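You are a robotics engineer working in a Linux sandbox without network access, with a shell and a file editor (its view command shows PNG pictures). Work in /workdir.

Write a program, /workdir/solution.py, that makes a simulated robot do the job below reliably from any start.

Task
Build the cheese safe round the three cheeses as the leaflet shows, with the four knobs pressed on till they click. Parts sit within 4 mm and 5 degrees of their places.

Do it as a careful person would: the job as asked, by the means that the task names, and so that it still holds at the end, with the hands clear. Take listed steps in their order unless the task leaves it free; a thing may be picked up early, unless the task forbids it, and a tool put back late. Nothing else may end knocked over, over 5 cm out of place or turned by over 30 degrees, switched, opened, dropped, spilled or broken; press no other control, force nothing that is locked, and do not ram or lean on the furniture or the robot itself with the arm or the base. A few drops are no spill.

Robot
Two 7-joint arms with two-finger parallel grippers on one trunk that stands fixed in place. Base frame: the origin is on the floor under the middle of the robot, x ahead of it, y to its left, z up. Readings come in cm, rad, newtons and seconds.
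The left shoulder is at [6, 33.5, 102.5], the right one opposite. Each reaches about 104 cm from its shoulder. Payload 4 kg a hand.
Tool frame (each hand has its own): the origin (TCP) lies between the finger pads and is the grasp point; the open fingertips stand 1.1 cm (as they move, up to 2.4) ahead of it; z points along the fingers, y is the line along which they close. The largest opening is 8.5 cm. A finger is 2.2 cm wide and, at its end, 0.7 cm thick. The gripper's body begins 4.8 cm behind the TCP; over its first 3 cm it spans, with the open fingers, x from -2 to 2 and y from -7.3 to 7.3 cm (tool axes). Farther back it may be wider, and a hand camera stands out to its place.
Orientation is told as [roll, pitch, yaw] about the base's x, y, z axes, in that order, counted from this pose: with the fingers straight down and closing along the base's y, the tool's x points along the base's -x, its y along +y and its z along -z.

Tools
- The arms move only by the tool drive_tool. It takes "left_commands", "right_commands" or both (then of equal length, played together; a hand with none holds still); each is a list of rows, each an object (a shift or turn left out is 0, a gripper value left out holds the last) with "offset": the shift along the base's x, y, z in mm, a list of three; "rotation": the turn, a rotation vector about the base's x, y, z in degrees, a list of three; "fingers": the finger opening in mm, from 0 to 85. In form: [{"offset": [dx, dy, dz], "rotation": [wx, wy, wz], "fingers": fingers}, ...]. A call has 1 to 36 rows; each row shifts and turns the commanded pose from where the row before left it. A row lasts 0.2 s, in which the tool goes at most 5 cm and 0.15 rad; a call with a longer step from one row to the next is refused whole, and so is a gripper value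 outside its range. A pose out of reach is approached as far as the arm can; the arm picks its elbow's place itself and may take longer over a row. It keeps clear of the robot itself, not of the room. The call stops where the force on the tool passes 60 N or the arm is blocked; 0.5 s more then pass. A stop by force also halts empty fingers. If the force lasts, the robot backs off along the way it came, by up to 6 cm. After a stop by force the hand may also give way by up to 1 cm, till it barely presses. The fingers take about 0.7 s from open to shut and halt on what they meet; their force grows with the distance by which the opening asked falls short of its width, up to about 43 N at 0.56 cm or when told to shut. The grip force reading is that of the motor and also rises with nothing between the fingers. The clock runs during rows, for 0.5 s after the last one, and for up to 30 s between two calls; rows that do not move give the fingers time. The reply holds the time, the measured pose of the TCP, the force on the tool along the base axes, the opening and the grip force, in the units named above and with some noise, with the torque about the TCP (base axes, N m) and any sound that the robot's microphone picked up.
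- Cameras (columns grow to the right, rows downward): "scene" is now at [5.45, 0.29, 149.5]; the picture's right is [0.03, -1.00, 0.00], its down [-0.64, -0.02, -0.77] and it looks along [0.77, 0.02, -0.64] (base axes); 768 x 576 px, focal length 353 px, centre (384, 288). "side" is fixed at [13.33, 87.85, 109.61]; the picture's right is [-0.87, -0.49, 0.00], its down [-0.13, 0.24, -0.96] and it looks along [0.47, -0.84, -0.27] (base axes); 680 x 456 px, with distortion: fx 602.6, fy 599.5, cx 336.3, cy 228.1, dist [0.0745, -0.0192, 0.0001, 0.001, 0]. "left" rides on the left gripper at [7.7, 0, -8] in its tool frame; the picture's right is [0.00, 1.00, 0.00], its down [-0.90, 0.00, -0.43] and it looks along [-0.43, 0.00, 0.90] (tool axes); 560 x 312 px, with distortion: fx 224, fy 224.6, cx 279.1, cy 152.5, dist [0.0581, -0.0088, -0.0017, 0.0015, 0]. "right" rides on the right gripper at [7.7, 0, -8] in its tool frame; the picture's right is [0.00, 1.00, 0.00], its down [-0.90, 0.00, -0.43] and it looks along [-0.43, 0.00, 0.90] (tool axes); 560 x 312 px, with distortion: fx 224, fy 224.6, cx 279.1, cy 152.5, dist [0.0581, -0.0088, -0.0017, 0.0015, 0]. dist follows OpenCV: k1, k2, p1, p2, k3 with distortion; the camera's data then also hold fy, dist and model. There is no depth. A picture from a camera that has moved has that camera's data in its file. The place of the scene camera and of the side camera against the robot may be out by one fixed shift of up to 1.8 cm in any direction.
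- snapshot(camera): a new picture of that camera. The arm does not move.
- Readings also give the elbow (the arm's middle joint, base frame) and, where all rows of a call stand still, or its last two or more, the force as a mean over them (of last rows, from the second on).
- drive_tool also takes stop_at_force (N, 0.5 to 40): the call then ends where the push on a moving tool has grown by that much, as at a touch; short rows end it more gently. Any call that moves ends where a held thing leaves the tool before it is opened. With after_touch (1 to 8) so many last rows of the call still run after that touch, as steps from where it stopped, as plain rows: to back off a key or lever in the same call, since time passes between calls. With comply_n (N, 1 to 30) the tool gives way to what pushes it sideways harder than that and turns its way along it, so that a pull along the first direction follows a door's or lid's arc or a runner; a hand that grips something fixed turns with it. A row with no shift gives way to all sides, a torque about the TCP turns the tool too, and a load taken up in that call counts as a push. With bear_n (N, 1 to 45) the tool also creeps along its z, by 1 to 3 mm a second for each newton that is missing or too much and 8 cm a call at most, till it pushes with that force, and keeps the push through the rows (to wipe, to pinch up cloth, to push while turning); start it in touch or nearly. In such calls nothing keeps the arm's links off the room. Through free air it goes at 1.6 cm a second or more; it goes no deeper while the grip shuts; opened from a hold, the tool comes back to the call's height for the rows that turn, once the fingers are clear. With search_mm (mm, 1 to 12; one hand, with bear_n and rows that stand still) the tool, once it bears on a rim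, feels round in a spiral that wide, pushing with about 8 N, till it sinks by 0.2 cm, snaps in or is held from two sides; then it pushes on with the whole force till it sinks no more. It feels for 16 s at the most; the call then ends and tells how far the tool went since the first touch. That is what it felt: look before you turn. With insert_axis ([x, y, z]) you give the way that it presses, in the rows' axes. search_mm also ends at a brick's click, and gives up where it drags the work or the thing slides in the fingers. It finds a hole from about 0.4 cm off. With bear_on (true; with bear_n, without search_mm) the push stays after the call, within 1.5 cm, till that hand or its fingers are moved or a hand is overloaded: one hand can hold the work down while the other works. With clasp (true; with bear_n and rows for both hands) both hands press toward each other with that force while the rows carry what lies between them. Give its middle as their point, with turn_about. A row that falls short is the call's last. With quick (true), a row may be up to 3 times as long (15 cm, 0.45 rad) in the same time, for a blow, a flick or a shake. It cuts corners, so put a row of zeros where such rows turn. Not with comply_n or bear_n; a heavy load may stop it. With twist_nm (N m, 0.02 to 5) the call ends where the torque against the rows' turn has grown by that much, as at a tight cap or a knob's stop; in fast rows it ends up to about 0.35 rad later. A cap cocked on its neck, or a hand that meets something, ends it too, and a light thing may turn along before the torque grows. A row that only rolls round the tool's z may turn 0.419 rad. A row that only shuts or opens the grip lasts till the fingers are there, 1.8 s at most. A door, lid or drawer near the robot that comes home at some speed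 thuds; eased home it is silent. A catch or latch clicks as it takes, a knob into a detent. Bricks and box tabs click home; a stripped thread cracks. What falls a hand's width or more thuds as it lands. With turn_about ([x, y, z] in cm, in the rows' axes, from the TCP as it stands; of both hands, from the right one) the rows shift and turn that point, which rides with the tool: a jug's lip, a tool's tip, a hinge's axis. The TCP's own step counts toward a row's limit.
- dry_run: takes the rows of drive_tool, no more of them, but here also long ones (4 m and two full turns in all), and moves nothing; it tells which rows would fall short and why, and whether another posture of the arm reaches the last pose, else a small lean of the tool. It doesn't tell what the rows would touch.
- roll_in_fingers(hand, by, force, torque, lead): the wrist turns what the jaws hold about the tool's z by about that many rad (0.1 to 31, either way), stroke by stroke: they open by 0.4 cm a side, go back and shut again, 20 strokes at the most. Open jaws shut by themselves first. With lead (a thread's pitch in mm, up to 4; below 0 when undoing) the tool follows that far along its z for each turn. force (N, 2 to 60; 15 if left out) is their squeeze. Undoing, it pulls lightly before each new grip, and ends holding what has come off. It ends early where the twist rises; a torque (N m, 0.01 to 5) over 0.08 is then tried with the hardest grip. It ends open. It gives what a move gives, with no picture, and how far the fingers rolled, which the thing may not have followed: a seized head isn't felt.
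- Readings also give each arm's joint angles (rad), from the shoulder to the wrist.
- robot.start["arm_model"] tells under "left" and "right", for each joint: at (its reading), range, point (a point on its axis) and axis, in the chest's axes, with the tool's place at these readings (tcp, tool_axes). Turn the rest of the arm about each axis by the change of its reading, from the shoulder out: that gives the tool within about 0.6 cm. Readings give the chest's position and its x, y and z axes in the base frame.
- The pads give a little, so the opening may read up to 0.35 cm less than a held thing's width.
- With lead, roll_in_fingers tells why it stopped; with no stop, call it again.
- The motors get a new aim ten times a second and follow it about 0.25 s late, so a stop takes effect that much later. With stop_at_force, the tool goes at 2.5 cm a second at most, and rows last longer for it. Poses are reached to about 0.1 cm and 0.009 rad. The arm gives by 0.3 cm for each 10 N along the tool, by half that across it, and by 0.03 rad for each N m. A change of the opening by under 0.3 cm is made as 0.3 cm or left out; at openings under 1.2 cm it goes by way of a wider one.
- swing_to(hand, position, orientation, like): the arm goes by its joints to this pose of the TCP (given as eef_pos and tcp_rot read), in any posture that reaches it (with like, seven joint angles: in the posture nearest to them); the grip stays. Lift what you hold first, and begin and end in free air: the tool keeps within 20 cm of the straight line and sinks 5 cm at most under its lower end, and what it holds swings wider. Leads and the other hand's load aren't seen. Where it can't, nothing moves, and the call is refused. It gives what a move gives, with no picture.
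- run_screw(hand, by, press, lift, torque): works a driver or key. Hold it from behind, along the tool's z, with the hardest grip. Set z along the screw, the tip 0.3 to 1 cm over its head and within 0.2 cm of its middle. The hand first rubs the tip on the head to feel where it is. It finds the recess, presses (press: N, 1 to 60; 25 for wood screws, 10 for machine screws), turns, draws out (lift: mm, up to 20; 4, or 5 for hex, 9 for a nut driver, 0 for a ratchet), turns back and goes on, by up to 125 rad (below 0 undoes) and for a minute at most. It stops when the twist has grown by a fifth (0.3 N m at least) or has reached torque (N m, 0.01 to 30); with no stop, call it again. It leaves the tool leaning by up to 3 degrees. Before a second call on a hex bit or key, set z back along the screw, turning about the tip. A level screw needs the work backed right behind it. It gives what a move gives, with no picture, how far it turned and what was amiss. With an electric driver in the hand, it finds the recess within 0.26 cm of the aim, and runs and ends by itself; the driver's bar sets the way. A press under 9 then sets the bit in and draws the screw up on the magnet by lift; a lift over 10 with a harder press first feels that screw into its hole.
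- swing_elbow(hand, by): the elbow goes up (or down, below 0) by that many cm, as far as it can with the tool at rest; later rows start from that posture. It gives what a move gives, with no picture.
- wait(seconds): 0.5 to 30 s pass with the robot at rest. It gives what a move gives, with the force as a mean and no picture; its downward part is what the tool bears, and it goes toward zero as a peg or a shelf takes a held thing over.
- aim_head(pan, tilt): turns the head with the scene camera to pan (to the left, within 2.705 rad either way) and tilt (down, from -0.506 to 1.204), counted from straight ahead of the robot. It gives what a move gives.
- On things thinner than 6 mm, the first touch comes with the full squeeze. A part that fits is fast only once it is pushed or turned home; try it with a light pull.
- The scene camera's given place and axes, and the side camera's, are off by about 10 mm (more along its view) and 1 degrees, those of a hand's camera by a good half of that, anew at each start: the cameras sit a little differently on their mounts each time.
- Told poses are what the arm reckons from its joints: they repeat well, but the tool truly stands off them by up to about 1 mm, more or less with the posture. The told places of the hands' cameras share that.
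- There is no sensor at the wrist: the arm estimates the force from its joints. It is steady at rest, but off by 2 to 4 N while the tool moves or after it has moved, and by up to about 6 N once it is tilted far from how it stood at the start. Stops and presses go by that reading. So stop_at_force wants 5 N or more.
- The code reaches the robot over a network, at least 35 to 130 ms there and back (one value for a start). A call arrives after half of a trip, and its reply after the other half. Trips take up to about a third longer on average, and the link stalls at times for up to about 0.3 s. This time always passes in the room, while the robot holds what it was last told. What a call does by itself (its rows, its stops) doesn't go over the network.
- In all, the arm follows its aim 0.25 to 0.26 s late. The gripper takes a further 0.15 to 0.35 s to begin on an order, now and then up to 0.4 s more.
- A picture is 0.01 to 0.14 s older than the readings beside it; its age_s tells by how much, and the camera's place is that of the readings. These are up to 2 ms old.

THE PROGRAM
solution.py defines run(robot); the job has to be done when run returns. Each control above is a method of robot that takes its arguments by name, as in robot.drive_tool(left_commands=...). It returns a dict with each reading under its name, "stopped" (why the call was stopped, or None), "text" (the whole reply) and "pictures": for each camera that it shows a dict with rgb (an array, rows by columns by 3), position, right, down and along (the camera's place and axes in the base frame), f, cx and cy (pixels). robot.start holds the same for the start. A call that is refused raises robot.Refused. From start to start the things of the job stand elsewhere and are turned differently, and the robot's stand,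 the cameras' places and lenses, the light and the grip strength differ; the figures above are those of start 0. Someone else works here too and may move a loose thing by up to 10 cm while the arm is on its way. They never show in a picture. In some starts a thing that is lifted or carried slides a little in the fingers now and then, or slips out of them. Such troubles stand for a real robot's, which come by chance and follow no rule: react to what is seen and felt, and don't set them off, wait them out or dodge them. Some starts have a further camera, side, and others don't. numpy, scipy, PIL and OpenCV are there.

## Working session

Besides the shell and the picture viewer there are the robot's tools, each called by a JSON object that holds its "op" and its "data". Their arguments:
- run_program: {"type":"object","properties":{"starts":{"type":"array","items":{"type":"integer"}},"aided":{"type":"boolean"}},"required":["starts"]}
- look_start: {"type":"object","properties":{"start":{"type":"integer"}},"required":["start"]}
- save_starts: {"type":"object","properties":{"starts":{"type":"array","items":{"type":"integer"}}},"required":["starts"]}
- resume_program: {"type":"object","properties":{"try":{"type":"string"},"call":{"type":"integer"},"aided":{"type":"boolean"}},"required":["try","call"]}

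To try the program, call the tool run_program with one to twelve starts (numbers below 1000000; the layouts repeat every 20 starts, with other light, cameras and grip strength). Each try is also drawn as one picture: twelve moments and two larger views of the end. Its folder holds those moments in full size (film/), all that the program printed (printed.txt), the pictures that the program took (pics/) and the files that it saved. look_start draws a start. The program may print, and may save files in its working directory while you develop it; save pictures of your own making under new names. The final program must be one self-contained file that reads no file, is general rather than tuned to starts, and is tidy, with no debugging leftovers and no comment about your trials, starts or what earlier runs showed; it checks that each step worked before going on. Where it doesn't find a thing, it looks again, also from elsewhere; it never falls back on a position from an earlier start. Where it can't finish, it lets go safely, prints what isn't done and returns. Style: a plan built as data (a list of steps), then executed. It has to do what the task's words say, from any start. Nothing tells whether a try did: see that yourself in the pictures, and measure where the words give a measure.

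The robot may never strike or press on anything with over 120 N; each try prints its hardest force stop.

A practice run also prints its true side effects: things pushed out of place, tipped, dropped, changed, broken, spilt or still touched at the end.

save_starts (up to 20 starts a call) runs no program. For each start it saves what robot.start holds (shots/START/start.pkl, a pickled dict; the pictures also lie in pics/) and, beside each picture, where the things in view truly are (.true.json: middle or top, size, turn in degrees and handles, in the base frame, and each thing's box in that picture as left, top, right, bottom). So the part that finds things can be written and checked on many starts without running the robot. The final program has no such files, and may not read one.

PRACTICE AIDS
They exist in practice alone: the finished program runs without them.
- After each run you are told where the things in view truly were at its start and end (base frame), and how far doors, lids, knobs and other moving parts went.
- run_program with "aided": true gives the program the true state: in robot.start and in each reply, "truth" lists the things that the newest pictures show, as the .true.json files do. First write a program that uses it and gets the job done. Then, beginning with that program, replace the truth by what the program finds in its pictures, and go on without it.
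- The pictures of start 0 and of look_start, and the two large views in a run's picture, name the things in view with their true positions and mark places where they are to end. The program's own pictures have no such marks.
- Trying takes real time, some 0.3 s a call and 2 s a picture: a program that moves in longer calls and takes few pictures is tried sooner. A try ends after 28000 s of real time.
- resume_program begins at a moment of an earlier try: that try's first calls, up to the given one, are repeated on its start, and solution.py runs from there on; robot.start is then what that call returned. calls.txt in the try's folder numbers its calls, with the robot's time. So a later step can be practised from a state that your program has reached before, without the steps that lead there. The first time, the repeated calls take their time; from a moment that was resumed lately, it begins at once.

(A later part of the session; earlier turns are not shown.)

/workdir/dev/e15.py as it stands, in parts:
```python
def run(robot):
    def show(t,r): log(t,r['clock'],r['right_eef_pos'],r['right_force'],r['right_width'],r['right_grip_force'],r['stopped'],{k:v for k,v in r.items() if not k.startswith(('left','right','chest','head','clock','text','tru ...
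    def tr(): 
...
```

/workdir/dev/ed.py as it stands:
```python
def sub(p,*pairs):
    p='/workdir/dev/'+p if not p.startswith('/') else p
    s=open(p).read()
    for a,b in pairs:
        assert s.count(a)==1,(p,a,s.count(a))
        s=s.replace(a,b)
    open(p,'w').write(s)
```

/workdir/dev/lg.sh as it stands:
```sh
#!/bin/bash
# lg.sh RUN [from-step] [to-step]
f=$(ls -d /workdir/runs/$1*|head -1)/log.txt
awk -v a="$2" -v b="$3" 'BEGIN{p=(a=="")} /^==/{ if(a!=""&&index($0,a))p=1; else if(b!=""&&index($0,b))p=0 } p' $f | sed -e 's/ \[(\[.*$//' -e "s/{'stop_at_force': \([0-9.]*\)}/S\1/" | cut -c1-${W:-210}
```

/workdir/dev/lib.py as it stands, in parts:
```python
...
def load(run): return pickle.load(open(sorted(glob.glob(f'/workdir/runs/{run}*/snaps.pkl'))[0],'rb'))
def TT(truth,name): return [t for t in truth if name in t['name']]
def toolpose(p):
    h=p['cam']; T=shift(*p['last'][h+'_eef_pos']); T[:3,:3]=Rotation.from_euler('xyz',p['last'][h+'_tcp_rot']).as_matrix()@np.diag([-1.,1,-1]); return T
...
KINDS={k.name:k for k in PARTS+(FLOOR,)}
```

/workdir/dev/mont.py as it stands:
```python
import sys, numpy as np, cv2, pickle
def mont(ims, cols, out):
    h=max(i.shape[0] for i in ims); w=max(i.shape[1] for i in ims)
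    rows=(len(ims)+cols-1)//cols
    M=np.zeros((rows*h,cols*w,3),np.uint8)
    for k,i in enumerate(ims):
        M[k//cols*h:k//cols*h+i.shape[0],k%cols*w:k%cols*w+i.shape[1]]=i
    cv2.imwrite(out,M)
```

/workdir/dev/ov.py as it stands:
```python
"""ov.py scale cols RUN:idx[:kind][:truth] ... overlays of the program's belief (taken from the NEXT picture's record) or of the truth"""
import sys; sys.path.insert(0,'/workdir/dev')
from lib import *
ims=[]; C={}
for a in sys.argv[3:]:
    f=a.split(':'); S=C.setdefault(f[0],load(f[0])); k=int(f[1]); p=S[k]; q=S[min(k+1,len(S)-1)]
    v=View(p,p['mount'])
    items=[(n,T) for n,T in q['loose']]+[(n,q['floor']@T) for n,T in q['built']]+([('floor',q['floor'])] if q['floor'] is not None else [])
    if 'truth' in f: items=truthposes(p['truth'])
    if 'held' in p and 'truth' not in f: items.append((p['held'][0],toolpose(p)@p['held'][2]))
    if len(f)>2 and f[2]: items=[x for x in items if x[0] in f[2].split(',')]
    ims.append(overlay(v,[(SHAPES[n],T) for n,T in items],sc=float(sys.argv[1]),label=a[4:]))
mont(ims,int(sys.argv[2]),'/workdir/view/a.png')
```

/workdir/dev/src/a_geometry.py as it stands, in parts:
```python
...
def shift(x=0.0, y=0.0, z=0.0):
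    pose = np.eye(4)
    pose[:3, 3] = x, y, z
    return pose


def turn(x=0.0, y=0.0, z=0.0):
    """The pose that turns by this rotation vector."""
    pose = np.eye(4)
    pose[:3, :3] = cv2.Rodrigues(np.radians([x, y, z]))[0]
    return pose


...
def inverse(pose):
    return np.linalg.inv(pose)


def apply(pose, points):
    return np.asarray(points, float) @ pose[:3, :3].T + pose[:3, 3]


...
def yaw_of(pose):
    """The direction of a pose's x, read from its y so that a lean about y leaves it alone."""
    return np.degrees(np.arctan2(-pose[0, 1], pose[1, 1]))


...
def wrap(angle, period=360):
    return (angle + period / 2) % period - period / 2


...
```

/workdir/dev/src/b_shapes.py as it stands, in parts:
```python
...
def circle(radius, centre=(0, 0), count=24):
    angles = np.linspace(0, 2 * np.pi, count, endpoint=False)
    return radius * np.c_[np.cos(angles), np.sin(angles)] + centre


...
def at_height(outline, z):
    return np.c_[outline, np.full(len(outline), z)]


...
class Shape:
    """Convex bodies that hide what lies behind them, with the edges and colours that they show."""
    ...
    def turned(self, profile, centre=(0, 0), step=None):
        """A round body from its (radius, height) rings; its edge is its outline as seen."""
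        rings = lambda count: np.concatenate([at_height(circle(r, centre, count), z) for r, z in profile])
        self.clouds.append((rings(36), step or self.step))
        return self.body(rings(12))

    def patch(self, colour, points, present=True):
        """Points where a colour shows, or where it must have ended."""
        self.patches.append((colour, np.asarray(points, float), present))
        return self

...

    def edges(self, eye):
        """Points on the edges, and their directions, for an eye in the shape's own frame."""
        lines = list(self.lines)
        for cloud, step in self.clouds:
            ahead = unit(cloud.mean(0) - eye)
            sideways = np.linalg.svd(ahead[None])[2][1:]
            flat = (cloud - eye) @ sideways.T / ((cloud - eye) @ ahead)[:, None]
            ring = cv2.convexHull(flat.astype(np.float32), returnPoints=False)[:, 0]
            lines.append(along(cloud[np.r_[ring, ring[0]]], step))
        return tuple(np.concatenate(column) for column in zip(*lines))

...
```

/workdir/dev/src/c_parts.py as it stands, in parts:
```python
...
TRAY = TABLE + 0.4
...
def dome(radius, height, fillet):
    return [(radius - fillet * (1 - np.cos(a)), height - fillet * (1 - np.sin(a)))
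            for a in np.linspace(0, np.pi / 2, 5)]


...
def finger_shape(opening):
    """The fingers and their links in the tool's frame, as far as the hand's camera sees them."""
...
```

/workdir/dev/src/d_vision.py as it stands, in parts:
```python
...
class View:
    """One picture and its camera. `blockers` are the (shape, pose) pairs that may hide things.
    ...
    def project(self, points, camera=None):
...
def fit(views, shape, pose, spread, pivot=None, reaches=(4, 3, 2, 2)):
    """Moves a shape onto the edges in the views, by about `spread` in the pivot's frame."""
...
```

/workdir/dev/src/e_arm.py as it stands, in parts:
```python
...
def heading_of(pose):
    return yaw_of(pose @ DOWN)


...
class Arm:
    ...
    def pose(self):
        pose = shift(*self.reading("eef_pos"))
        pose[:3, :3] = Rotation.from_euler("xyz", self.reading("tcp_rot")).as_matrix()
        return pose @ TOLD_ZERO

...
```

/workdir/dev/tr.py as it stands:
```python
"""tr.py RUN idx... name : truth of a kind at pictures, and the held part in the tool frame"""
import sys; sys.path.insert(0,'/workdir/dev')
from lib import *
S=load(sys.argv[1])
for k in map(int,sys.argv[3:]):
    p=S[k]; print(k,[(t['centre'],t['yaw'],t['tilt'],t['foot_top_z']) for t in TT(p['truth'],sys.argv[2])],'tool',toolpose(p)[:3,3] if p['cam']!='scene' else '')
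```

```bash
cd /workdir && python3 dev/ov.py 1.6 2 030_start7:63:panel 030_start7:64:panel 030_start7:65:none 030_start7:68:none; python3 dev/tr.py 030_start7 panel 64 65; python3 dev/tr.py 030_start6 post 32 38 45 50 55 60 65 70 75 80 85| cut -c1-260; grep "^==\|TROUBLE" runs/030_start6/log.txt | cut -c1-100 | head -40
```

```text
64 [([62.3, -5.8, 94.6], -105.0, 0, [89.7, 99.6]), ([60.4, 2.0, 81.5], -15.0, 0, [76.6, 86.4]), ([64.0, -33.1, 79.3], -68.0, 0, [74.4, 84.2])] tool [ 62.24  -5.92 100.71]
65 [([65.6, -7.3, 83.2], -17.0, 90, [76.6, 89.8]), ([61.2, 1.0, 81.5], -18.0, 0, [76.6, 86.4]), ([64.0, -33.1, 79.3], -68.0, 0, [74.4, 84.2])] tool [65.53 -7.25 93.69]
32 [([60.9, -14.0, 81.9], -82.0, 0, [74.9, 89.0]), ([58.9, 0.3, 81.9], 8.0, 0, [74.9, 89.0]), ([47.4, -48.6, 81.4], -72.0, 8, [74.3, 88.6]), ([44.7, -1.7, 81.9], 98.0, 0, [74.9, 89.0])] tool [44.99 -1.58 97.35]
38 [([60.9, -14.0, 81.9], -82.0, 0, [74.9, 89.0]), ([58.9, 0.3, 81.9], 8.0, 0, [74.9, 89.0]), ([46.6, -16.0, 81.9], -172.0, 0, [74.9, 89.0]), ([44.7, -1.7, 81.9], 98.0, 0, [74.9, 89.0])] tool [ 46.68 -16.12  95.36]
45 [([60.9, -14.0, 81.9], -82.0, 0, [74.9, 89.0]), ([58.9, 0.3, 81.9], 8.0, 0, [74.9, 89.0]), ([46.6, -16.0, 81.9], -172.0, 0, [74.9, 89.0]), ([44.7, -1.7, 81.9], 98.0, 0, [74.9, 89.0])] tool [54.83 -4.71 86.45]
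50 [([60.9, -14.0, 81.9], -82.0, 0, [74.9, 89.0]), ([58.9, 0.3, 81.9], 8.0, 0, [74.9, 89.0]), ([46.6, -16.0, 81.9], -172.0, 0, [74.9, 89.0]), ([44.7, -1.7, 81.9], 98.0, 0, [74.9, 89.0])] tool [ 55.69 -10.78  92.57]
55 [([60.9, -14.0, 81.9], -82.0, 0, [74.9, 89.0]), ([58.9, 0.3, 81.9], 8.0, 0, [74.9, 89.0]), ([46.6, -16.0, 81.9], -172.0, 0, [74.9, 89.0]), ([44.7, -1.7, 81.9], 98.0, 0, [74.9, 89.0])] tool [49.51 -8.27 93.03]
60 [([60.9, -14.0, 81.9], -82.0, 0, [74.9, 89.0]), ([58.9, 0.3, 81.9], 8.0, 0, [74.9, 89.0]), ([46.6, -16.0, 81.9], -172.0, 0, [74.9, 89.0]), ([44.7, -1.7, 81.9], 98.0, 0, [74.9, 89.0])] tool [ 59.78 -40.98  91.03]
65 [([60.9, -14.0, 81.9], -82.0, 0, [74.9, 89.0]), ([58.9, 0.3, 81.9], 8.0, 0, [74.9, 89.0]), ([46.6, -16.0, 81.9], -172.0, 0, [74.9, 89.0]), ([44.6, -1.7, 81.9], 98.0, 0, [74.9, 89.0])] tool [ 56.33 -43.1   85.28]
70 [([60.9, -14.0, 81.9], -83.0, 0, [74.9, 89.0]), ([58.9, 0.3, 81.9], 8.0, 0, [74.9, 89.0]), ([46.6, -16.0, 81.9], -172.0, 0, [74.9, 89.0]), ([44.6, -1.7, 81.9], 98.0, 0, [74.9, 89.0])] tool [ 54.22 -18.58 100.58]
75 [([60.9, -14.0, 81.9], -82.0, 0, [74.9, 89.0]), ([58.9, 0.3, 81.9], 7.0, 0, [74.9, 89.0]), ([46.6, -16.0, 81.9], -172.0, 0, [74.9, 89.0]), ([36.4, -3.5, 76.1], 101.0, 100, [73.8, 78.4])] tool [ 38.29 -10.11  94.76]
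80 [([60.9, -14.0, 81.9], -82.0, 0, [74.9, 89.0]), ([58.9, 0.3, 81.9], 8.0, 0, [74.9, 89.0]), ([46.6, -16.0, 81.9], -172.0, 0, [74.9, 89.0]), ([36.4, -3.5, 76.1], 101.0, 100, [73.8, 78.4])] tool [45.57 -8.06 95.97]
85 [([60.9, -14.0, 81.9], -82.0, 0, [74.9, 89.0]), ([58.9, 0.3, 81.9], 8.0, 0, [74.9, 89.0]), ([46.6, -16.0, 81.9], -172.0, 0, [74.9, 89.0]), ([36.4, -3.5, 76.1], 101.0, 100, [73.8, 78.4])] tool [59.53  0.82 97.02]
== move the arms aside  (call 0, 0 s real)
== find the floor  (call 6, 7 s real)
== bring the floor within reach  (call 12, 13 s real)
== calibrate the left camera  (call 12, 13 s real)
== calibrate the right camera  (call 45, 39 s real)
== find the posts, panels, door and knobs  (call 80, 69 s real)
== stand the back left post  (call 96, 165 s real)
== stand the back right post  (call 134, 202 s real)
== stand the front left post  (call 165, 230 s real)
== stand the front right post  (call 206, 263 s real)
== find the cheeses and the roof  (call 247, 295 s real)
== set down the camembert  (call 260, 395 s real)
== set down the blue cheese wedge  (call 381, 492 s real)
== set down the gouda block  (call 414, 519 s real)
== check the camembert  (call 453, 551 s real)
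== check the blue cheese wedge  (call 457, 553 s real)
== slide in the left panel  (call 461, 556 s real)
== slide in the back panel  (call 496, 590 s real)
== slide in the right panel  (call 526, 621 s real)
== put on the roof  (call 558, 652 s real)
== slide in the door  (call 612, 699 s real)
== press on the back left knob  (call 645, 735 s real)
== press on the back right knob  (call 699, 790 s real)
  TROUBLE Trouble('the right hand lost its part')
== press on the back right knob  (call 732, 813 s real)
  TROUBLE Trouble('the knob would not go in')
== press on the back right knob  (call 814, 895 s real)
  TROUBLE Trouble('the knob would not go in')
== press on the back right knob  (call 893, 980 s real)
  TROUBLE Trouble('the knob would not go in')
== press on the back right knob  (call 972, 1070 s real)
  TROUBLE Trouble('the knob would not go in')
```

View /workdir/view/a.png

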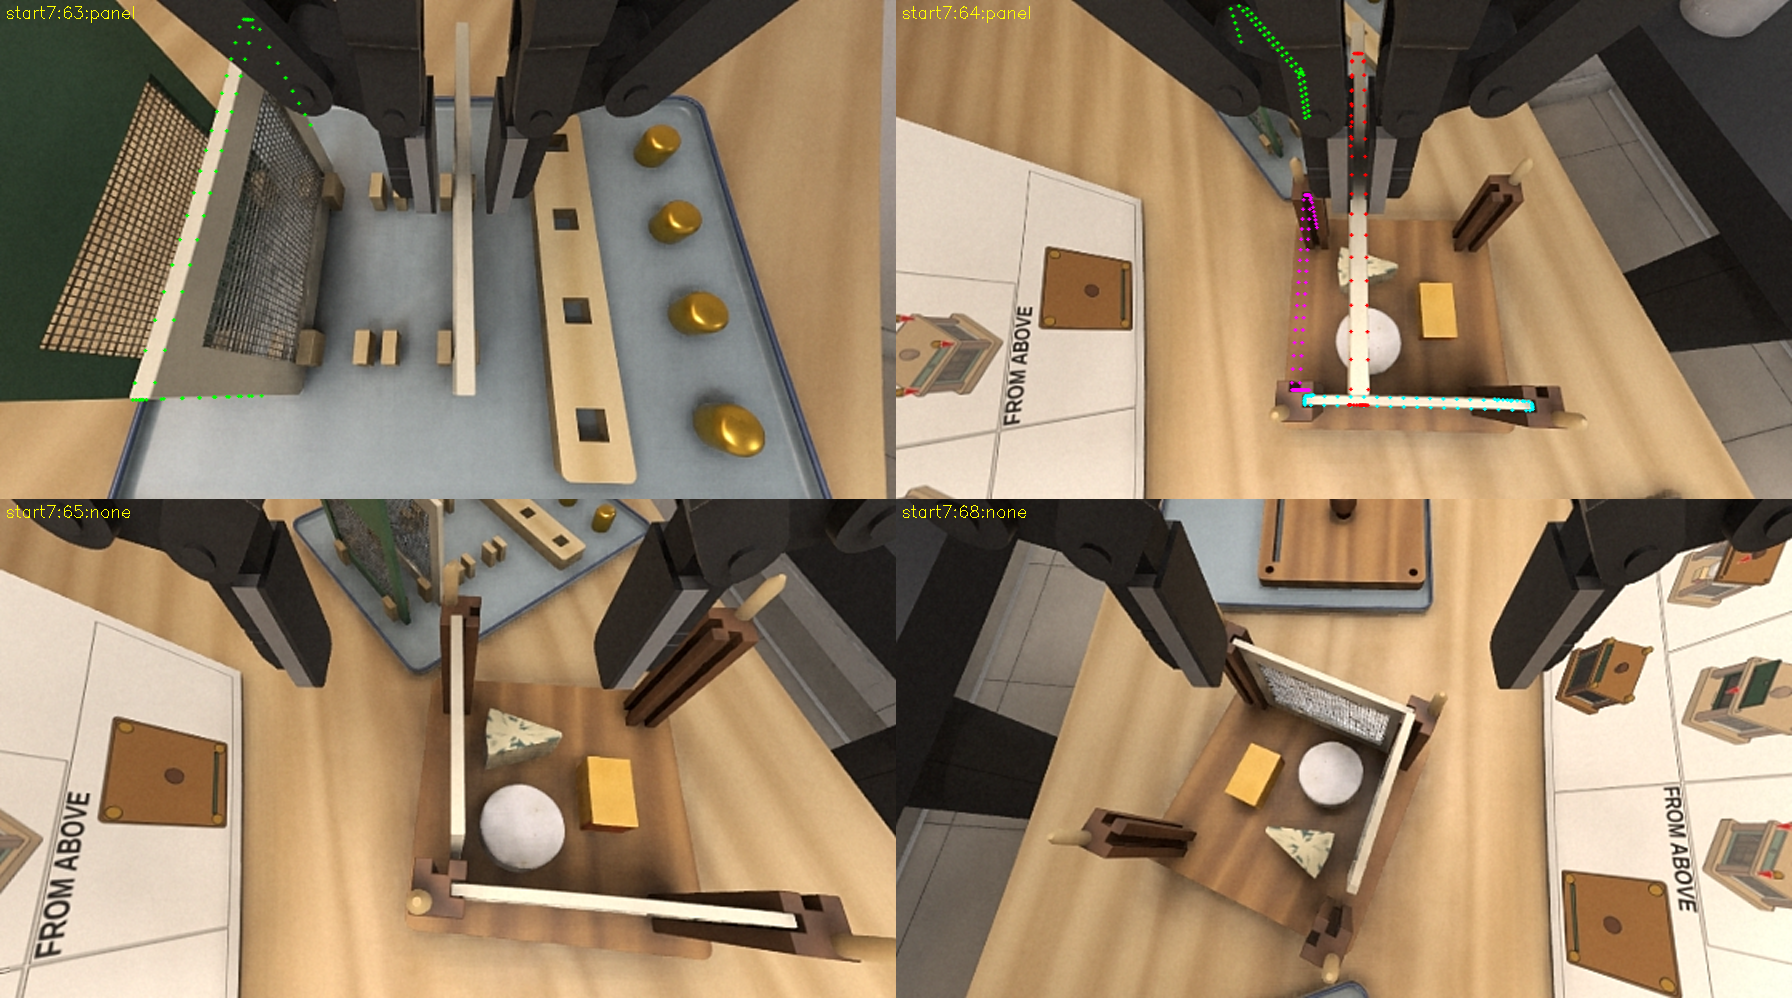

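```bash
cd /workdir
cat > dev/t20.py <<'E'
import sys; sys.path.insert(0,'/workdir/dev')
from lib import *
for run in sys.argv[1:]:
  for f in sorted(glob.glob(f'/workdir/runs/{run}*/snaps.pkl')):
    S=pickle.load(open(f,'rb')); base=None; n=0
    for k,p in enumerate(S):
        if 'held' not in p or not p['truth']: continue
        name,ih,r=p['held']; K=KINDS[name]; T=toolpose(p); n+=1
        mid=(0,0,K.shape.height/2)
        c=[t for t in TT(p['truth'],name)]
        if not c: continue
        t=min(c,key=lambda t:np.linalg.norm(np.array(t['centre'])-apply(T@ih,mid)))
        tr=apply(inverse(T),t['centre'])
        if 'held' not in S[k-1]: nominal=ih
        d=tr-apply(nominal,mid); e=tr-apply(r,mid)
        if np.linalg.norm(d)>4: continue
        if np.abs(d).max()>0.3 or np.abs(e).max()>0.28 or t['tilt']>2: print(f.split('/')[-2],k,name,'first' if nominal is ih else 'later','slide',d.round(2),'tilt',t['tilt'],'err',e.round(2),'yaw %.1f'%wrap(t['yaw']-yaw_of(T@nominal),90) if K.period else '')
E
python3 dev/t20.py 028 029 030 | head -70; W=200 dev/lg.sh 030_start6 "put on the roof" "door"
```

```text
028_start0 19 post first slide [-0.58 -0.05 -0.2 ] tilt 1 err [-0.78 -0.08 -0.05] yaw 1.0
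028_start0 20 post later slide [-0.65 -0.09 -0.27] tilt 1 err [-1.07 -0.1   0.04] yaw 1.1
028_start0 21 post later slide [-0.66 -0.02 -0.22] tilt 1 err [-1.06 -0.    0.16] yaw 0.3
028_start0 22 post later slide [-0.63 -0.05 -0.26] tilt 1 err [-1.08  0.    0.14] yaw 0.3
028_start0 23 post later slide [-0.61 -0.07 -0.19] tilt 1 err [-1.11  0.01  0.29] yaw 0.3
028_start0 24 post later slide [-0.71 -0.08 -0.21] tilt 1 err [-1.18  0.02  0.15] yaw 0.0
028_start0 25 post later slide [-0.75 -0.07 -0.17] tilt 2 err [-1.22  0.05  0.19] yaw 0.3
028_start0 26 post later slide [-0.7  -0.1  -0.19] tilt 1 err [-1.17  0.07  0.17] yaw 0.2
028_start0 27 post later slide [-0.74 -0.07 -0.19] tilt 2 err [-1.21  0.07  0.15] yaw 0.2
028_start0 28 post later slide [-0.74 -0.09 -0.2 ] tilt 2 err [-1.18  0.04  0.14] yaw -0.0
028_start0 29 post later slide [-0.75 -0.09 -0.21] tilt 3 err [-1.23  0.03  0.16] yaw 0.4
028_start0 30 post later slide [-0.79 -0.1  -0.3 ] tilt 4 err [-1.31  0.01  0.02] yaw 0.2
028_start0 31 post later slide [-0.8  -0.09 -0.28] tilt 4 err [-1.23  0.02 -0.11] yaw 0.2
028_start3 30 post later slide [ 0.24 -0.03 -0.1 ] tilt 0 err [ 0.28 -0.03 -0.1 ] yaw 0.6
028_start5 25 post first slide [ 0.14 -0.04 -0.11] tilt 0 err [ 0.3   0.   -0.19] yaw -0.2
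028_start5 71 knob first slide [-0.26 -0.05 -0.15] tilt 0 err [-0.27  0.02 -0.37] 
029_start17 26 post later slide [-0.   -0.    0.37] tilt 1 err [ 0.12 -0.02  0.01] yaw 0.3
029_start17 37 post later slide [ 0.08 -0.02 -0.01] tilt 0 err [ 0.29  0.03 -0.16] yaw 0.1
029_start17 65 panel first slide [-0.02  0.02  0.46] tilt 0 err [-0.28  0.06  0.25] yaw -0.4
029_start4 80 door first slide [ 0.05 -0.01  0.49] tilt 0 err [ 0.05 -0.04 -0.47] yaw 0.1
030_start11 65 panel first slide [-0.04  0.05  0.06] tilt 0 err [ 0.03  0.1  -0.49] yaw 0.2
030_start12 32 post first slide [ 0.16 -0.03  1.44] tilt 0 err [ 0.15 -0.    0.02] yaw -0.2
030_start12 33 post later slide [0.23 0.03 1.35] tilt 0 err [ 0.26  0.06 -0.17] yaw 0.3
030_start12 96 knob first slide [0.22 0.01 0.07] tilt 90 err [0.08 0.04 0.21] 
030_start12 97 knob later slide [ 0.28 -0.    0.14] tilt 88 err [0.07 0.04 0.35] 
030_start12 98 knob later slide [0.24 0.01 0.1 ] tilt 88 err [-0.04  0.04  0.35] 
030_start12 99 knob later slide [ 0.26 -0.    0.08] tilt 88 err [-0.01  0.02  0.37] 
030_start12 100 knob later slide [0.26 0.07 0.09] tilt 88 err [0.03 0.11 0.35] 
030_start12 101 knob later slide [ 0.23 -0.02  0.1 ] tilt 88 err [-0.03  0.03  0.38] 
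030_start12 102 knob later slide [ 0.27 -0.02  0.08] tilt 87 err [-0.    0.01  0.42] 
030_start12 103 knob later slide [0.27 0.09 0.04] tilt 87 err [-0.03  0.12  0.39] 
030_start12 104 knob later slide [0.31 0.   0.07] tilt 87 err [0.05 0.03 0.36] 
030_start12 105 knob later slide [ 0.26 -0.01  0.1 ] tilt 87 err [-0.01  0.03  0.41] 
030_start12 106 knob later slide [0.28 0.03 0.13] tilt 87 err [ 0.46  0.1  -0.46] 
030_start12 107 knob later slide [0.22 0.02 0.07] tilt 87 err [ 0.48  0.05 -0.53] 
030_start12 108 knob later slide [ 0.28  0.04 -0.06] tilt 93 err [ 0.56  0.1  -0.59] 
030_start12 109 knob later slide [ 0.27  0.02 -0.14] tilt 93 err [ 0.54  0.07 -0.62] 
030_start12 110 knob later slide [ 0.25  0.04 -0.08] tilt 93 err [ 0.47  0.1  -0.54] 
030_start12 111 knob later slide [ 0.27  0.02 -0.09] tilt 93 err [ 0.47  0.09 -0.51] 
030_start12 112 knob later slide [ 0.26  0.05 -0.08] tilt 93 err [ 0.51  0.1  -0.52] 
030_start12 113 knob later slide [ 0.28  0.02 -0.04] tilt 93 err [ 0.54  0.08 -0.51] 
030_start12 114 knob later slide [ 0.27 -0.01 -0.03] tilt 93 err [ 0.54  0.05 -0.47] 
030_start12 115 knob later slide [ 0.24  0.01 -0.1 ] tilt 93 err [ 0.51  0.09 -0.56] 
030_start13 81 door first slide [ 0.19  0.05 -0.61] tilt 0 err [ 0.05 -0.01 -0.47] yaw -0.2
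030_start14 64 panel first slide [ 0.07 -0.01  0.14] tilt 0 err [ 0.07 -0.02  0.32] yaw -0.4
030_start15 78 door first slide [-0.08  0.03  0.23] tilt 0 err [-0.04  0.07  0.3 ] yaw 0.3
030_start18 70 panel first slide [0.04 0.08 0.06] tilt 0 err [ 0.21  0.08 -0.88] yaw -0.3
030_start18 78 door first slide [-0.11  0.01  0.05] tilt 0 err [-0.05 -0.01 -0.85] yaw -0.4
030_start6 30 post first slide [ 0.03 -0.02  1.77] tilt 1 err [-0.03 -0.06  0.28] yaw 0.3
030_start6 31 post later slide [-0.05  0.    2.02] tilt 1 err [ 0.16 -0.03 -0.24] yaw 0.3
030_start6 75 roof later slide [ 0.12 -0.    0.06] tilt 5 err [-0.16  0.07  0.01] yaw -0.5
030_start6 79 door first slide [-0.8   0.01  0.2 ] tilt 0 err [-0.11  0.02  0.18] yaw -0.1
030_start6 84 knob first slide [0.   0.01 1.08] tilt 0 err [-0.06  0.04  0.02] 
030_start6 94 knob first slide [ 0.08 -0.03 -0.26] tilt 89 err [-0.1  -0.04 -0.18] 
030_start6 95 knob later slide [ 0.13 -0.03 -0.24] tilt 89 err [-0.1  -0.05 -0.09] 
030_start6 96 knob later slide [ 0.07  0.03 -0.23] tilt 90 err [-0.21 -0.01 -0.02] 
030_start6 97 knob later slide [ 0.17  0.04 -0.3 ] tilt 90 err [-0.13  0.01 -0.09] 
030_start6 98 knob later slide [ 0.12 -0.03 -0.23] tilt 89 err [-0.25 -0.1   0.08] 
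030_start6 99 knob later slide [ 0.12 -0.03 -0.27] tilt 90 err [-0.27 -0.05  0.01] 
030_start6 100 knob later slide [ 0.1  -0.01 -0.2 ] tilt 90 err [-0.3  -0.06  0.1 ] 
030_start6 101 knob later slide [ 0.11 -0.01 -0.23] tilt 89 err [-0.33 -0.06  0.11] 
030_start6 102 knob later slide [ 0.16  0.05 -0.27] tilt 90 err [ 0.01 -0.01  0.11] 
030_start6 103 knob later slide [ 0.09  0.02 -0.3 ] tilt 89 err [-0.11  0.01 -0.14] 
030_start6 104 knob later slide [ 0.12  0.03 -0.25] tilt 89 err [-0.46  0.03 -0.45] 
030_start6 105 knob later slide [ 0.15 -0.   -0.22] tilt 89 err [-0.38  0.02 -0.43] 
030_start6 106 knob later slide [ 0.11  0.02 -0.3 ] tilt 89 err [-0.43  0.04 -0.53] 
030_start6 107 knob later slide [ 0.11  0.01 -0.28] tilt 89 err [-0.42  0.05 -0.47] 
030_start6 108 knob later slide [ 0.09 -0.04 -0.31] tilt 89 err [-0.45  0.   -0.47] 
030_start6 109 knob later slide [ 0.16  0.01 -0.21] tilt 89 err [-0.42  0.04 -0.36] 
030_start6 110 knob later slide [ 0.1  -0.09 -0.23] tilt 89 err [-0.49 -0.03 -0.38] 
== put on the roof  (call 558, 652 s real)
  choose (57.34 19.69 74.42 y-3.3 t0.0) pick h-93 lean 0 pitch 0 -> h-82 cost 0.0
    #565 t774 l {'hand': 'left', 'by': 2.169524234634281} [57.27, 19.66, 85.44] F [0.6, 0.4, -0.4] w 4.82 0.2  
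  p72 near roof [-0.01 -0.00 -0.02 | 0.0 0.0 -0.0] 0.87 (57.33 19.69 74.40 y-3.4 t0.0)
    #570 t781 l S12 [57.21, 19.76, 78.67] F [0.1, 1.2, 0.0] w 4.82 0.0  
  p73 twoview [-0.02 -0.01 0.01 | 0.0 0.0 -0.0] 0.91 (57.30 19.69 74.41 y-3.4 t0.0)
    squeeze #577 0.000 -> w 2.99 F 27.7 [57.33, 19.65, 78.61]
  p74 held [0.11 -0.11 0.00 | -0.2 -0.2 -0.0] 0.95 0.95
  p74 safe True (53.11 -7.90 74.00 y8.7 t0.0) 0.82 0.82 0.82 0.82 0.82
    #588 t802 l S7 [53.01, -7.88, 92.58] F [0.3, 0.8, -2.2] w 2.99 27.7  
    #589 t804 l S8 [53.07, -7.87, 92.42] F [-0.5, 2.3, -2.0] w 2.99 27.4 stopped in row 7 (left hand): the force on the tool changed by as much as was asked; the commanded pose now lies on the row's l
    #590 t805 l S8 [53.02, -7.87, 92.39] F [-0.8, 2.3, -1.8] w 2.99 27.6 stopped in row 6 (left hand): the force on the tool changed by as much as was asked; the commanded pose now lies on the row's l
    #591 t807 l S8 [53.08, -7.87, 92.37] F [-0.5, 1.8, -2.3] w 2.99 27.8 stopped in row 6 (left hand): the force on the tool changed by as much as was asked; the commanded pose now lies on the row's l
  p75 held [-0.03 -0.31 -0.05 | -3.4 -0.0 -1.2] 0.44 0.59
  p75 safe True (52.90 -7.83 74.00 y7.6 t0.0) 0.85 0.85 0.85 0.77 0.77
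    settle 7 [ 0.09  0.01 -0.03] J [ 0.7  0.9 -0.2  0.8  0.2  1.5  0.6]
    #605 t822 l S7 [52.77, -7.7, 92.63] F [0.2, -0.2, -2.4] w 2.99 27.8  
    #606 t825 l S8 [52.7, -7.73, 90.84] F [0.3, 0.5, -1.3] w 2.99 28.1  
  p76 safe True (52.85 -7.81 74.00 y7.9 t0.0) 0.87 0.87 0.87 0.87 0.87
  p76 inspect [-0.00 0.02 -0.04 | 0.0 0.0 0.1] 0.95Exception ignored on flushing sys.stdout:
BrokenPipeError: [Errno 32] Broken pipe
```

```bash
cd /workdir && for f in runs/029*/log.txt runs/030*/log.txt; do awk -v n=$(basename $(dirname $f)) '/^== /{on=($0~/put on the roof/)} / safe /{ if(!on&&!seen)prev=$4" "$5" "$7; if(on){seen=1; s=s" |"$4" "$5" "$7" "$9} } on&&/ held /{s=s" H"$3" "$4" "$5} on&&/stopped in/{s=s" STOP"} END{print n, prev, s}' $f; done | tr -d '()'; python3 dev/ov.py 1.6 2 030_start6:74:floor,post,roof 030_start6:75:floor,post,roof
```

```text
029_start0 56.67 5.98 y-13.8  H[-0.04 0.00 0.00 |56.65 5.96 y-14.2 0.81 |56.63 5.93 y-14.1 0.79
029_start17 48.78 -9.25 y-22.2  H[-0.06 -0.03 -0.00 |48.62 -9.37 y-21.8 0.78 |48.59 -9.38 y-21.8 0.80
029_start3 52.29 -6.62 y3.8  H[-0.09 0.06 -0.02 |52.19 -6.37 y4.8 0.78 |52.25 -6.41 y4.7 0.81
029_start4 59.29 -6.34 y2.3  H[0.08 -0.02 -0.01 |59.51 -6.39 y1.9 0.83 |59.51 -6.43 y1.7 0.80
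030_start1 53.78 2.16 y25.6  H[-0.08 0.04 0.02 |53.67 2.10 y24.4 0.73 |53.78 2.06 y25.0 0.76
030_start11 53.13 5.25 y7.9  H[0.07 -0.01 0.01 |53.32 5.15 y8.3 0.86 |53.32 5.14 y8.2 0.82
030_start12 54.05 5.38 y-7.6  H[-0.04 -0.01 0.01 |54.08 5.21 y-7.2 0.82 |54.08 5.20 y-7.2 0.83
030_start13 54.31 -1.07 y21.4  H[0.11 -0.08 0.01 |54.63 -1.05 y22.3 0.79 |54.57 -1.06 y21.9 0.82
030_start14 54.26 -5.75 y10.6  H[-0.01 -0.09 -0.02 |54.13 -5.91 y10.7 0.87 |54.15 -5.86 y10.5 0.84
030_start15 52.80 5.18 y-11.7  H[0.12 0.04 0.00 |52.93 5.07 y-11.2 0.75 |52.91 4.98 y-11.3 0.82
030_start16 70.26 -3.75 y-2.4 
030_start18 59.15 -2.80 y0.1  H[0.07 -0.02 -0.01 |59.19 -2.99 y0.6 0.80 |59.20 -2.99 y0.5 0.77
030_start6 52.74 -7.89 y8.0  H[0.11 -0.11 0.00 |53.11 -7.90 y8.7 0.82 STOP STOP STOP H[-0.03 -0.31 -0.05 |52.90 -7.83 y7.6 0.85 |52.85 -7.81 y7.9 0.87
030_start7 61.15 -2.60 y-9.7 
030_start8 54.43 4.67 y5.7  H[0.06 -0.01 -0.00 |54.45 4.84 y5.7 0.80 |54.43 4.82 y5.5 0.81
030_start9 53.98 -5.04 y-1.6  H[-0.09 0.03 0.06 |53.94 -5.05 y-1.6 0.72 |53.86 -5.04 y-1.8 0.79
```

View /workdir/view/a.png

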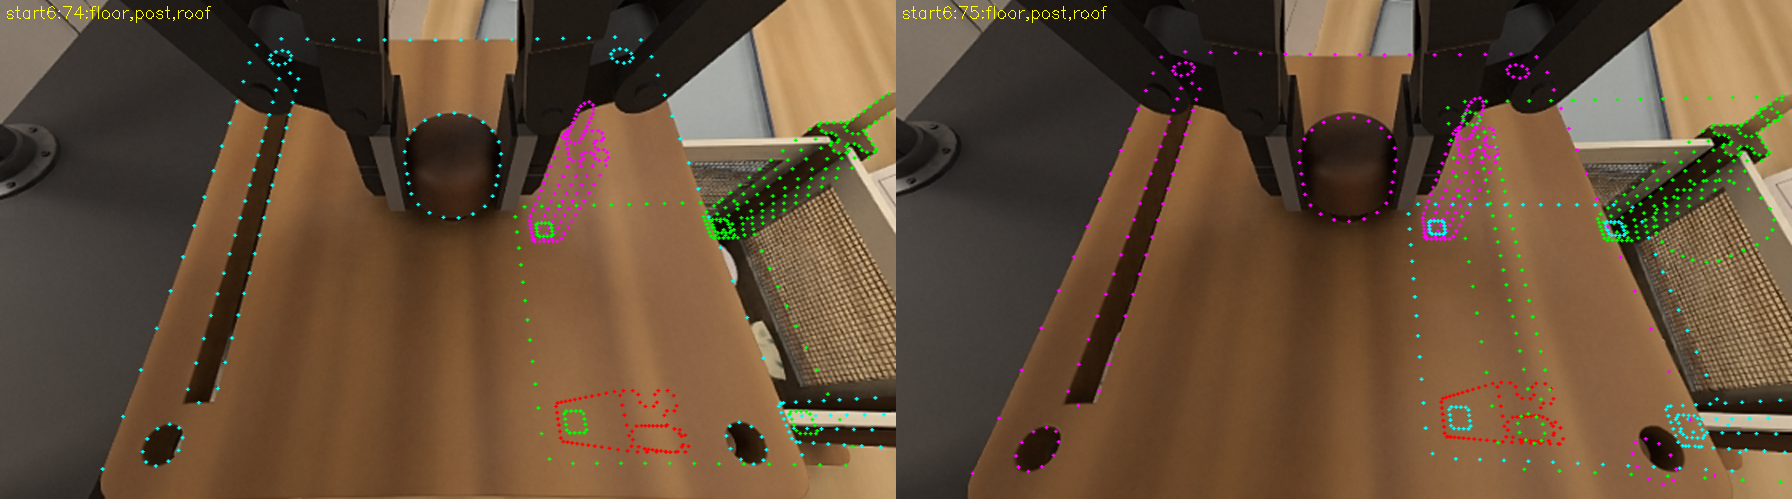

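```bash
cd /workdir && cat > dev/t21.py <<'E'
"""crops round the fallen knob"""
import sys; sys.path.insert(0,'/workdir/dev')
from lib import *
ims=[]
for run,idx in (('030_start12',(92,93,94,95,96)),('030_start6',(90,91,92,93,94))):
    S=load(run)
    for k in idx:
        p=S[k]; v=View(p,p['mount']); t=[t for t in TT(p['truth'],'knob') if t['tilt']>45]
        if not t: ims.append(np.zeros((360,360,3),np.uint8)); continue
        c=v.project(np.array(t[0]['centre'])); d=np.linalg.norm(v.eye-t[0]['centre']); r=int(2.4/d*224)
        im=cv2.getRectSubPix(v.image[:,:,::-1].astype(np.uint8),(2*r,2*r),tuple(map(float,c)))
        im=cv2.resize(im,(360,360),interpolation=cv2.INTER_CUBIC)[::-1,::-1].copy()
        cv2.putText(im,'%d h%.0f yaw%.0f d%.0f'%(k,heading_of(toolpose(p)),t[0]['yaw'],d),(5,18),0,.55,(0,255,255),1); ims.append(im)
    print(t)
mont(ims,5,'/workdir/view/a.png')
E
python3 dev/t21.py
```

```text
[{'name': 'brass knob', 'centre': [47.1, 11.9, 92.5], 'size': [2.1, 2.1, 2.0], 'yaw': 172.0, 'tilt': 90, 'foot_top_z': [91.0, 93.9]}]
[{'name': 'brass knob', 'centre': [61.9, -16.9, 92.9], 'size': [2.1, 2.1, 2.0], 'yaw': -83.0, 'tilt': 89, 'foot_top_z': [91.6, 94.2]}]
```

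View /workdir/view/a.png

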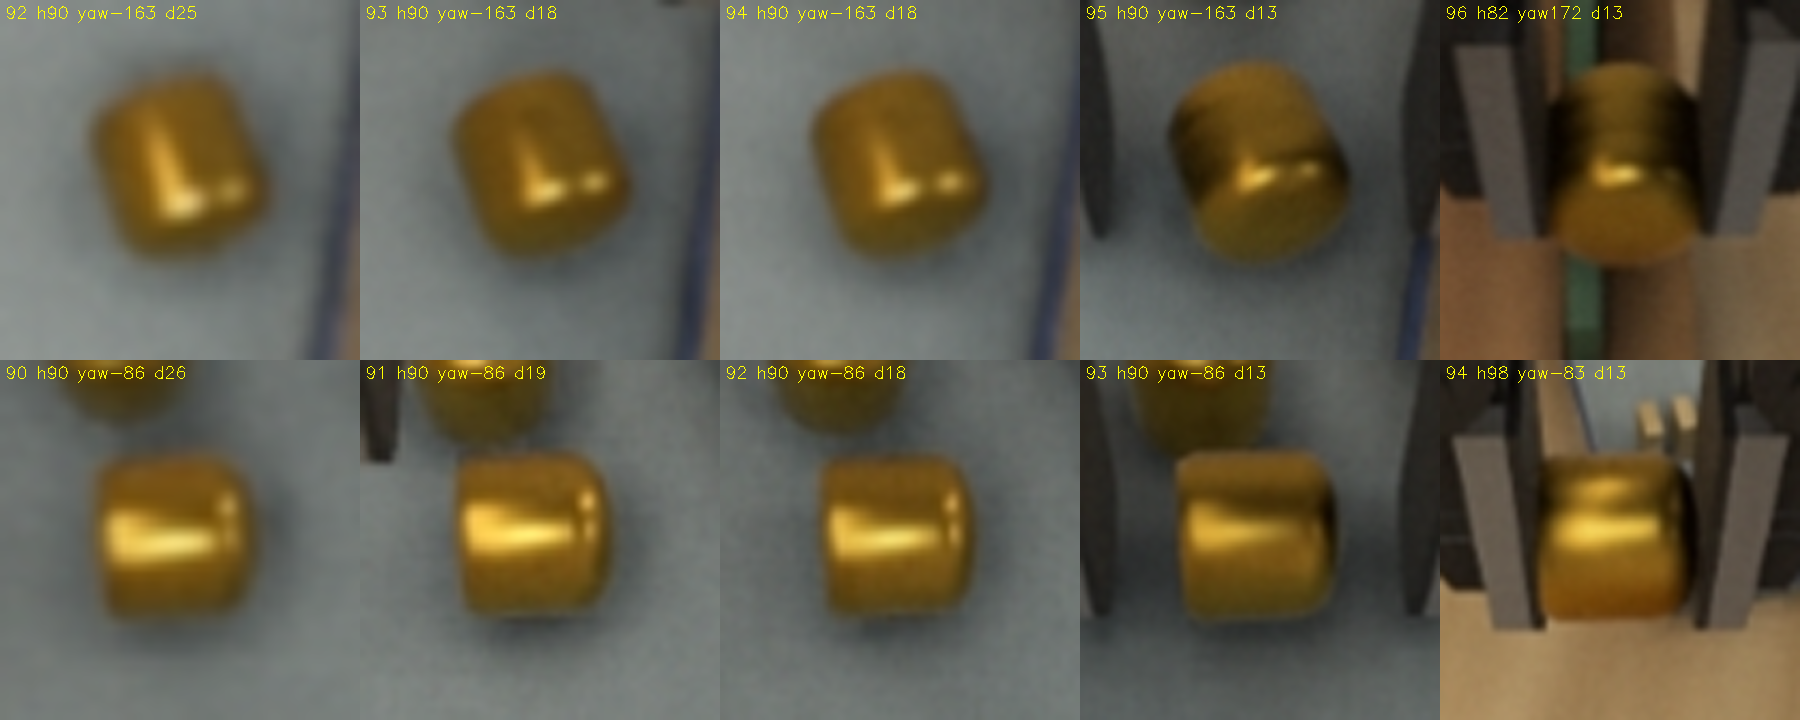

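```bash
cd /workdir && for r in 030_start6 030_start18 030_start1; do dev/lg.sh $r "set down the camembert" "wedge" | awk '/squeeze/{printf "%s>%s:%s ", $3,$6,$8} /inspect|TROUBLE/{print; }'; echo; done; echo; cat runs/029*/log.txt runs/030*/log.txt | awk '/ safe True/{printf "%.1f\n", $9-0.05}' | sort | uniq -c | tr '\n' ' '; echo; for f in runs/029*/log.txt runs/030*/log.txt; do awk -v n=$f '/^==/{s=$0} / safe True/&&$9<0.6{print n, substr(s,1,30), $1, $9}' $f; done | grep -v start7 | head -20; W=150 dev/lg.sh 030_start8 "find the posts" "stand the"; W=150 dev/lg.sh 030_start9 "back left knob" "xxx" | grep -v "^    " | head -50 | tail -32
```

```text
5.225>5.29:0.7 5.215>5.29:0.3 5.205>5.26:1.4 5.195>5.26:0.6 5.185>5.26:1.5 5.175>5.26:0.9 5.165>5.26:1.6 5.155>5.18:1.2 5.145>5.18:0.7 5.135>5.15:1.3 5.125>5.18:0.9 5.115>5.15:1.6 5.105>5.15:1.0 5.095>5.15:0.6 5.085>5.15:1.3 5.075>5.15:0.5 5.065>5.11:1.6   p46 inspect [0.10 -0.22 -0.23 | 0.0 0.0 -0.0] 0.90
  p47 inspect [0.07 -0.12 -0.20 | 0.0 0.0 0.0] 0.90

5.225>5.24:0.3 5.215>5.24:0.1 5.195>5.24:0.1 5.175>5.20:1.2 5.165>5.24:0.7 5.155>5.20:0.9 5.145>5.24:0.8 5.135>5.20:1.0 5.125>5.20:1.5 5.115>5.20:0.8 5.105>5.17:1.4 5.095>5.17:2.0   p47 inspect [0.02 0.09 -0.10 | 0.0 0.0 -0.0] 0.94

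5.225>5.24:0.1 5.205>5.24:0.2 5.185>5.24:0.1 5.165>5.24:0.1 5.145>5.13:0.1 5.125>5.13:0.0 5.105>5.13:0.1 5.085>5.13:0.1 5.065>5.13:0.1 5.045>5.05:0.1 5.025>5.05:0.1 5.005>5.05:0.0 4.985>5.05:0.0 4.965>5.05:0.1 4.945>4.90:0.0 4.925>4.90:0.1 4.905>4.90:0.1 4.885>4.90:0.1 4.865>4.90:0.1 4.845>4.83:0.0   TROUBLE Trouble('the fingers missed the camembert')
5.225>5.28:0.6 5.215>5.28:0.0 5.195>5.21:1.0 5.185>5.24:1.1 5.175>5.21:0.9 5.165>5.24:0.6 5.155>5.21:1.3 5.145>5.24:0.8 5.135>5.21:1.1 5.125>5.21:1.8   p51 inspect [-0.03 0.00 0.07 | 0.0 0.0 0.0] 0.76


      4 0.4       3 0.5      30 0.6     259 0.7     526 0.8     113 0.9 
== find the posts, panels, door and knobs  (call 96, 80 s real)
  p16 hints [[42.0, -22.0], [53.0, -27.0], [61.0, -29.0], [57.0, -28.0], [48.0, -23.0], [40.0, -27.0], [39.0, -32.0], [47.0, -28.0]]
  p17 recognise post ['49,-30:0.89', '51,-20:0.88', '50,-25:0.87', '48,-36:0.71']
  p17 recognise knob ['42,-34:0.88', '43,-29:0.78', '44,-24:0.72', '45,-18:0.70']
  p17 recognise door ['67,-31:0.87']
  p17 recognise panel ['59,-29:0.90', '55,-29:0.88', '63,-30:0.77']
  p18 recognise post ['49,-30:0.83', '50,-25:0.81', '51,-20:0.80', '48,-35:0.79']
  p18 recognise knob ['42,-34:0.87', '43,-29:0.82', '44,-24:0.72', '45,-19:0.72']
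  p18 recognise door []
  p18 recognise panel ['55,-29:0.90', '59,-29:0.89', '63,-30:0.78']
  p19 recognise door []
  p20 recognise door []
  p21 recognise door []
  p22 recognise door []
  p23 recognise door ['67,-31:0.96']
  p24 recognise door ['67,-31:0.85']
  stock ['post(48.74 -30.05 84.34 y-101.2', 'post(49.74 -24.91 84.32 y-11.7', 'post(50.74 -19.77 84.30 y-101.0', 'post(47.73 -35.22 84.36 y-11.3', 'kn
  p96 safe True (53.93 -4.95 74.00 y-1.6 t0.0) 0.82 0.82 0.82 0.82 0.82
  p96 inspect [0.08 -0.04 0.02 | 0.0 0.0 -0.0] 0.76
== press on the front left knob  (call 776, 909 s real)
  choose (37.68 -39.05 74.38 y-0.0 t0.0) pick h90 lean 0 pitch 0 -> h88 cost 0.0
  p97 near knob [0.29 -0.12 -0.05 | 0.0 0.0 0.0] 0.85 (37.97 -39.17 74.33 y-0.0 t0.0)
  p98 twoview [-0.01 0.02 0.05 | 0.0 0.0 0.0] 0.79 (37.97 -39.15 74.37 y-0.0 t0.0)
  p99 held [0.04 0.17 0.12 | 0.0 0.0 0.0] 0.89 0.89
  p99 safe True (53.92 -5.03 74.00 y-1.6 t0.0) 0.78 0.77 0.77 0.77 0.77
  p100 safe True (53.95 -5.03 74.00 y-1.7 t0.0) 0.78 0.78 0.78 0.78 0.78
  p100 inspect [-0.01 0.02 0.13 | 0.0 0.0 0.0] 0.75
  p101 safe True (53.94 -5.00 74.00 y-1.7 t0.0) 0.94 0.94 0.94 0.94 0.94
  p101 inspect [0.00 -0.05 0.01 | 0.0 0.0 -0.0] 0.68
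== press on the front right knob  (call 827, 952 s real)
  choose (37.07 -44.19 74.37 y-0.0 t0.0) pick h45 lean 0 pitch 0 -> h43 cost 0.0
  p102 near knob [0.24 -0.12 -0.04 | 0.0 0.0 0.0] 0.81 (37.31 -44.32 74.34 y-0.0 t0.0)
  p103 twoview [-0.04 -0.05 -0.11 | 0.0 0.0 0.0] 0.43 (37.27 -44.37 74.22 y-0.0 t0.0)
  TROUBLE Trouble('the fingers missed the knob')
== press on the front right knob  (call 848, 963 s real)
  choose (37.27 -44.37 74.22 y-0.0 t0.0) pick h45 lean 0 pitch 0 -> h43 cost 0.0
  p104 near knob NONE 0.00 0.00 0.00 0.00 0.00
  p105 hints [[57.0, 4.0], [38.0, -36.0], [75.0, -16.0], [76.0, 4.0], [59.0, 5.0]]
  p106 recognise knob ['93,-27:0.63']
  p107 recognise knob []
  p108 recognise knob []
  p109 recognise knob []
  p110 recognise knob []
  p111 recognise knob []
  p112 recognise knob ['38,-37:0.84']
  p113 recognise knob ['38,-37:0.87']
  stock ['knob(38.00 -36.95 75.46 y-0.0']
  choose (38.00 -36.95 74.36 y-0.0 t0.0) pick h45 lean 0 pitch 0 -> h43 cost 0.0
  p114 near knob [0.02 -0.07 -0.02 | 0.0 0.0 0.0] 0.90 (38.02 -37.02 74.35 y-0.0 t0.0)
```

```bash
cd /workdir && cp -r dev/src dev/src_030 && python3 - <<'E'
import sys; sys.path.insert(0,'dev')
from ed import sub
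sub('src/b_shapes.py',('''    def edges(self, eye):
        """Points on the edges, and their''','''    def moved(self, pose):
        """The same shape in another attitude."""
        shape = Shape(self.step)
        shape.faces = [faces @ inverse(pose) for faces in self.faces]
        shape.clouds = [(apply(pose, cloud), step) for cloud, step in self.clouds]
        shape.lines = [(apply(pose, points), directions @ pose[:3, :3].T) for points, directions in self.lines]
        shape.patches = [(colour, apply(pose, points), present) for colour, points, present in self.patches]
        shape.height = max(cloud[:, 2].max() for cloud, _ in shape.clouds)
        return shape

    def edges(self, eye):
        """Points on the edges, and their'''))
E
cat > dev/t22.py <<'E'
import sys; sys.path.insert(0,'/workdir/dev')
from lib import *
def ks(foot,fh,fil,r=1.05,h=2.0):
    return Shape(0.15).turned([(foot,0),(r-0.02,fh)]+dome(r,h,fil)).patch("brass", at_height(circle(0.5, count=5), 1.0))
LY=shift(-1,0,1.05)@turn(y=90); UP=shift(z=2)@turn(y=180)
data=[]
for run,idx in (('030_start12',(93,95)),('030_start6',(91,93))):
    S=load(run); t=[t for t in TT(S[idx[0]]['truth'],'knob') if t['tilt']>45][0]
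    data.append(([View(S[k],S[k]['mount'],[(finger_shape(S[k]['last']['right_width']),toolpose(S[k]))]) for k in idx],t['centre']))
for par in [(0.9,.25,.55),(0.95,.12,.55),(1.0,.1,.55),(0.95,.12,.45),(0.95,.12,.35),(0.9,.15,.45),(0.9,.15,.65),(0.85,.2,.5)]:
    s=ks(*par); out=[]
    for V,c in data:
        for v in V:
            P=shift(c[0],c[1],TRAY); sp=[.5,.5,.15,0,0,0]
            ly=sorted([fit([v],s.moved(LY),P@turn(z=a),sp[:5]+[8]) for a in range(0,360,20)],key=lambda x:-x.support)
            other=[x for x in ly if abs(wrap(yaw_of(x.pose)-yaw_of(ly[0].pose)))>45][0]
            out.append('%.2f@%.0f (%.2f@%.0f u%.2f d%.2f)'%(ly[0].support,yaw_of(ly[0].pose),other.support,yaw_of(other.pose),fit([v],s,P,sp).support,fit([v],s.moved(UP),P,sp).support))
    print(par,*out)
E
python3 dev/t22.py
```

```text
(0.9, 0.25, 0.55) 0.96@-73 (0.95@108 u0.58 d0.55) 0.93@108 (0.56@-149 u0.44 d0.47) 0.88@-175 (0.70@6 u0.68 d0.66) 0.87@-176 (0.63@0 u0.56 d0.52)
(0.95, 0.12, 0.55) 0.93@107 (0.92@-73 u0.59 d0.58) 0.95@108 (0.55@-85 u0.37 d0.47) 0.88@-176 (0.64@4 u0.63 d0.63) 0.88@-177 (0.61@3 u0.56 d0.52)
(1.0, 0.1, 0.55) 0.88@108 (0.87@-72 u0.60 d0.58) 0.89@108 (0.60@-85 u0.35 d0.43) 0.88@-176 (0.63@6 u0.64 d0.65) 0.88@-177 (0.59@94 u0.57 d0.51)
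(0.95, 0.12, 0.45) 0.90@107 (0.90@-73 u0.58 d0.56) 0.91@108 (0.58@-85 u0.41 d0.45) 0.85@-175 (0.68@4 u0.62 d0.62) 0.85@-177 (0.67@3 u0.57 d0.48)
(0.95, 0.12, 0.35) 0.85@-73 (0.82@106 u0.57 d0.54) 0.61@107 (0.59@-73 u0.42 d0.46) 0.79@-175 (0.70@4 u0.63 d0.60) 0.80@-176 (0.70@3 u0.57 d0.56)
(0.9, 0.15, 0.45) 0.93@108 (0.93@-73 u0.58 d0.57) 0.94@108 (0.93@-71 u0.42 d0.47) 0.86@-176 (0.71@4 u0.62 d0.64) 0.83@-176 (0.69@3 u0.57 d0.59)
(0.9, 0.15, 0.65) 0.95@107 (0.93@-72 u0.58 d0.56) 0.90@108 (0.55@-72 u0.42 d0.48) 0.88@-176 (0.66@94 u0.63 d0.66) 0.93@-177 (0.59@94 u0.58 d0.49)
(0.85, 0.2, 0.5) 0.96@-73 (0.96@107 u0.58 d0.58) 0.93@108 (0.91@-71 u0.40 d0.49) 0.87@-175 (0.72@6 u0.65 d0.65) 0.83@-176 (0.70@3 u0.58 d0.59)
```

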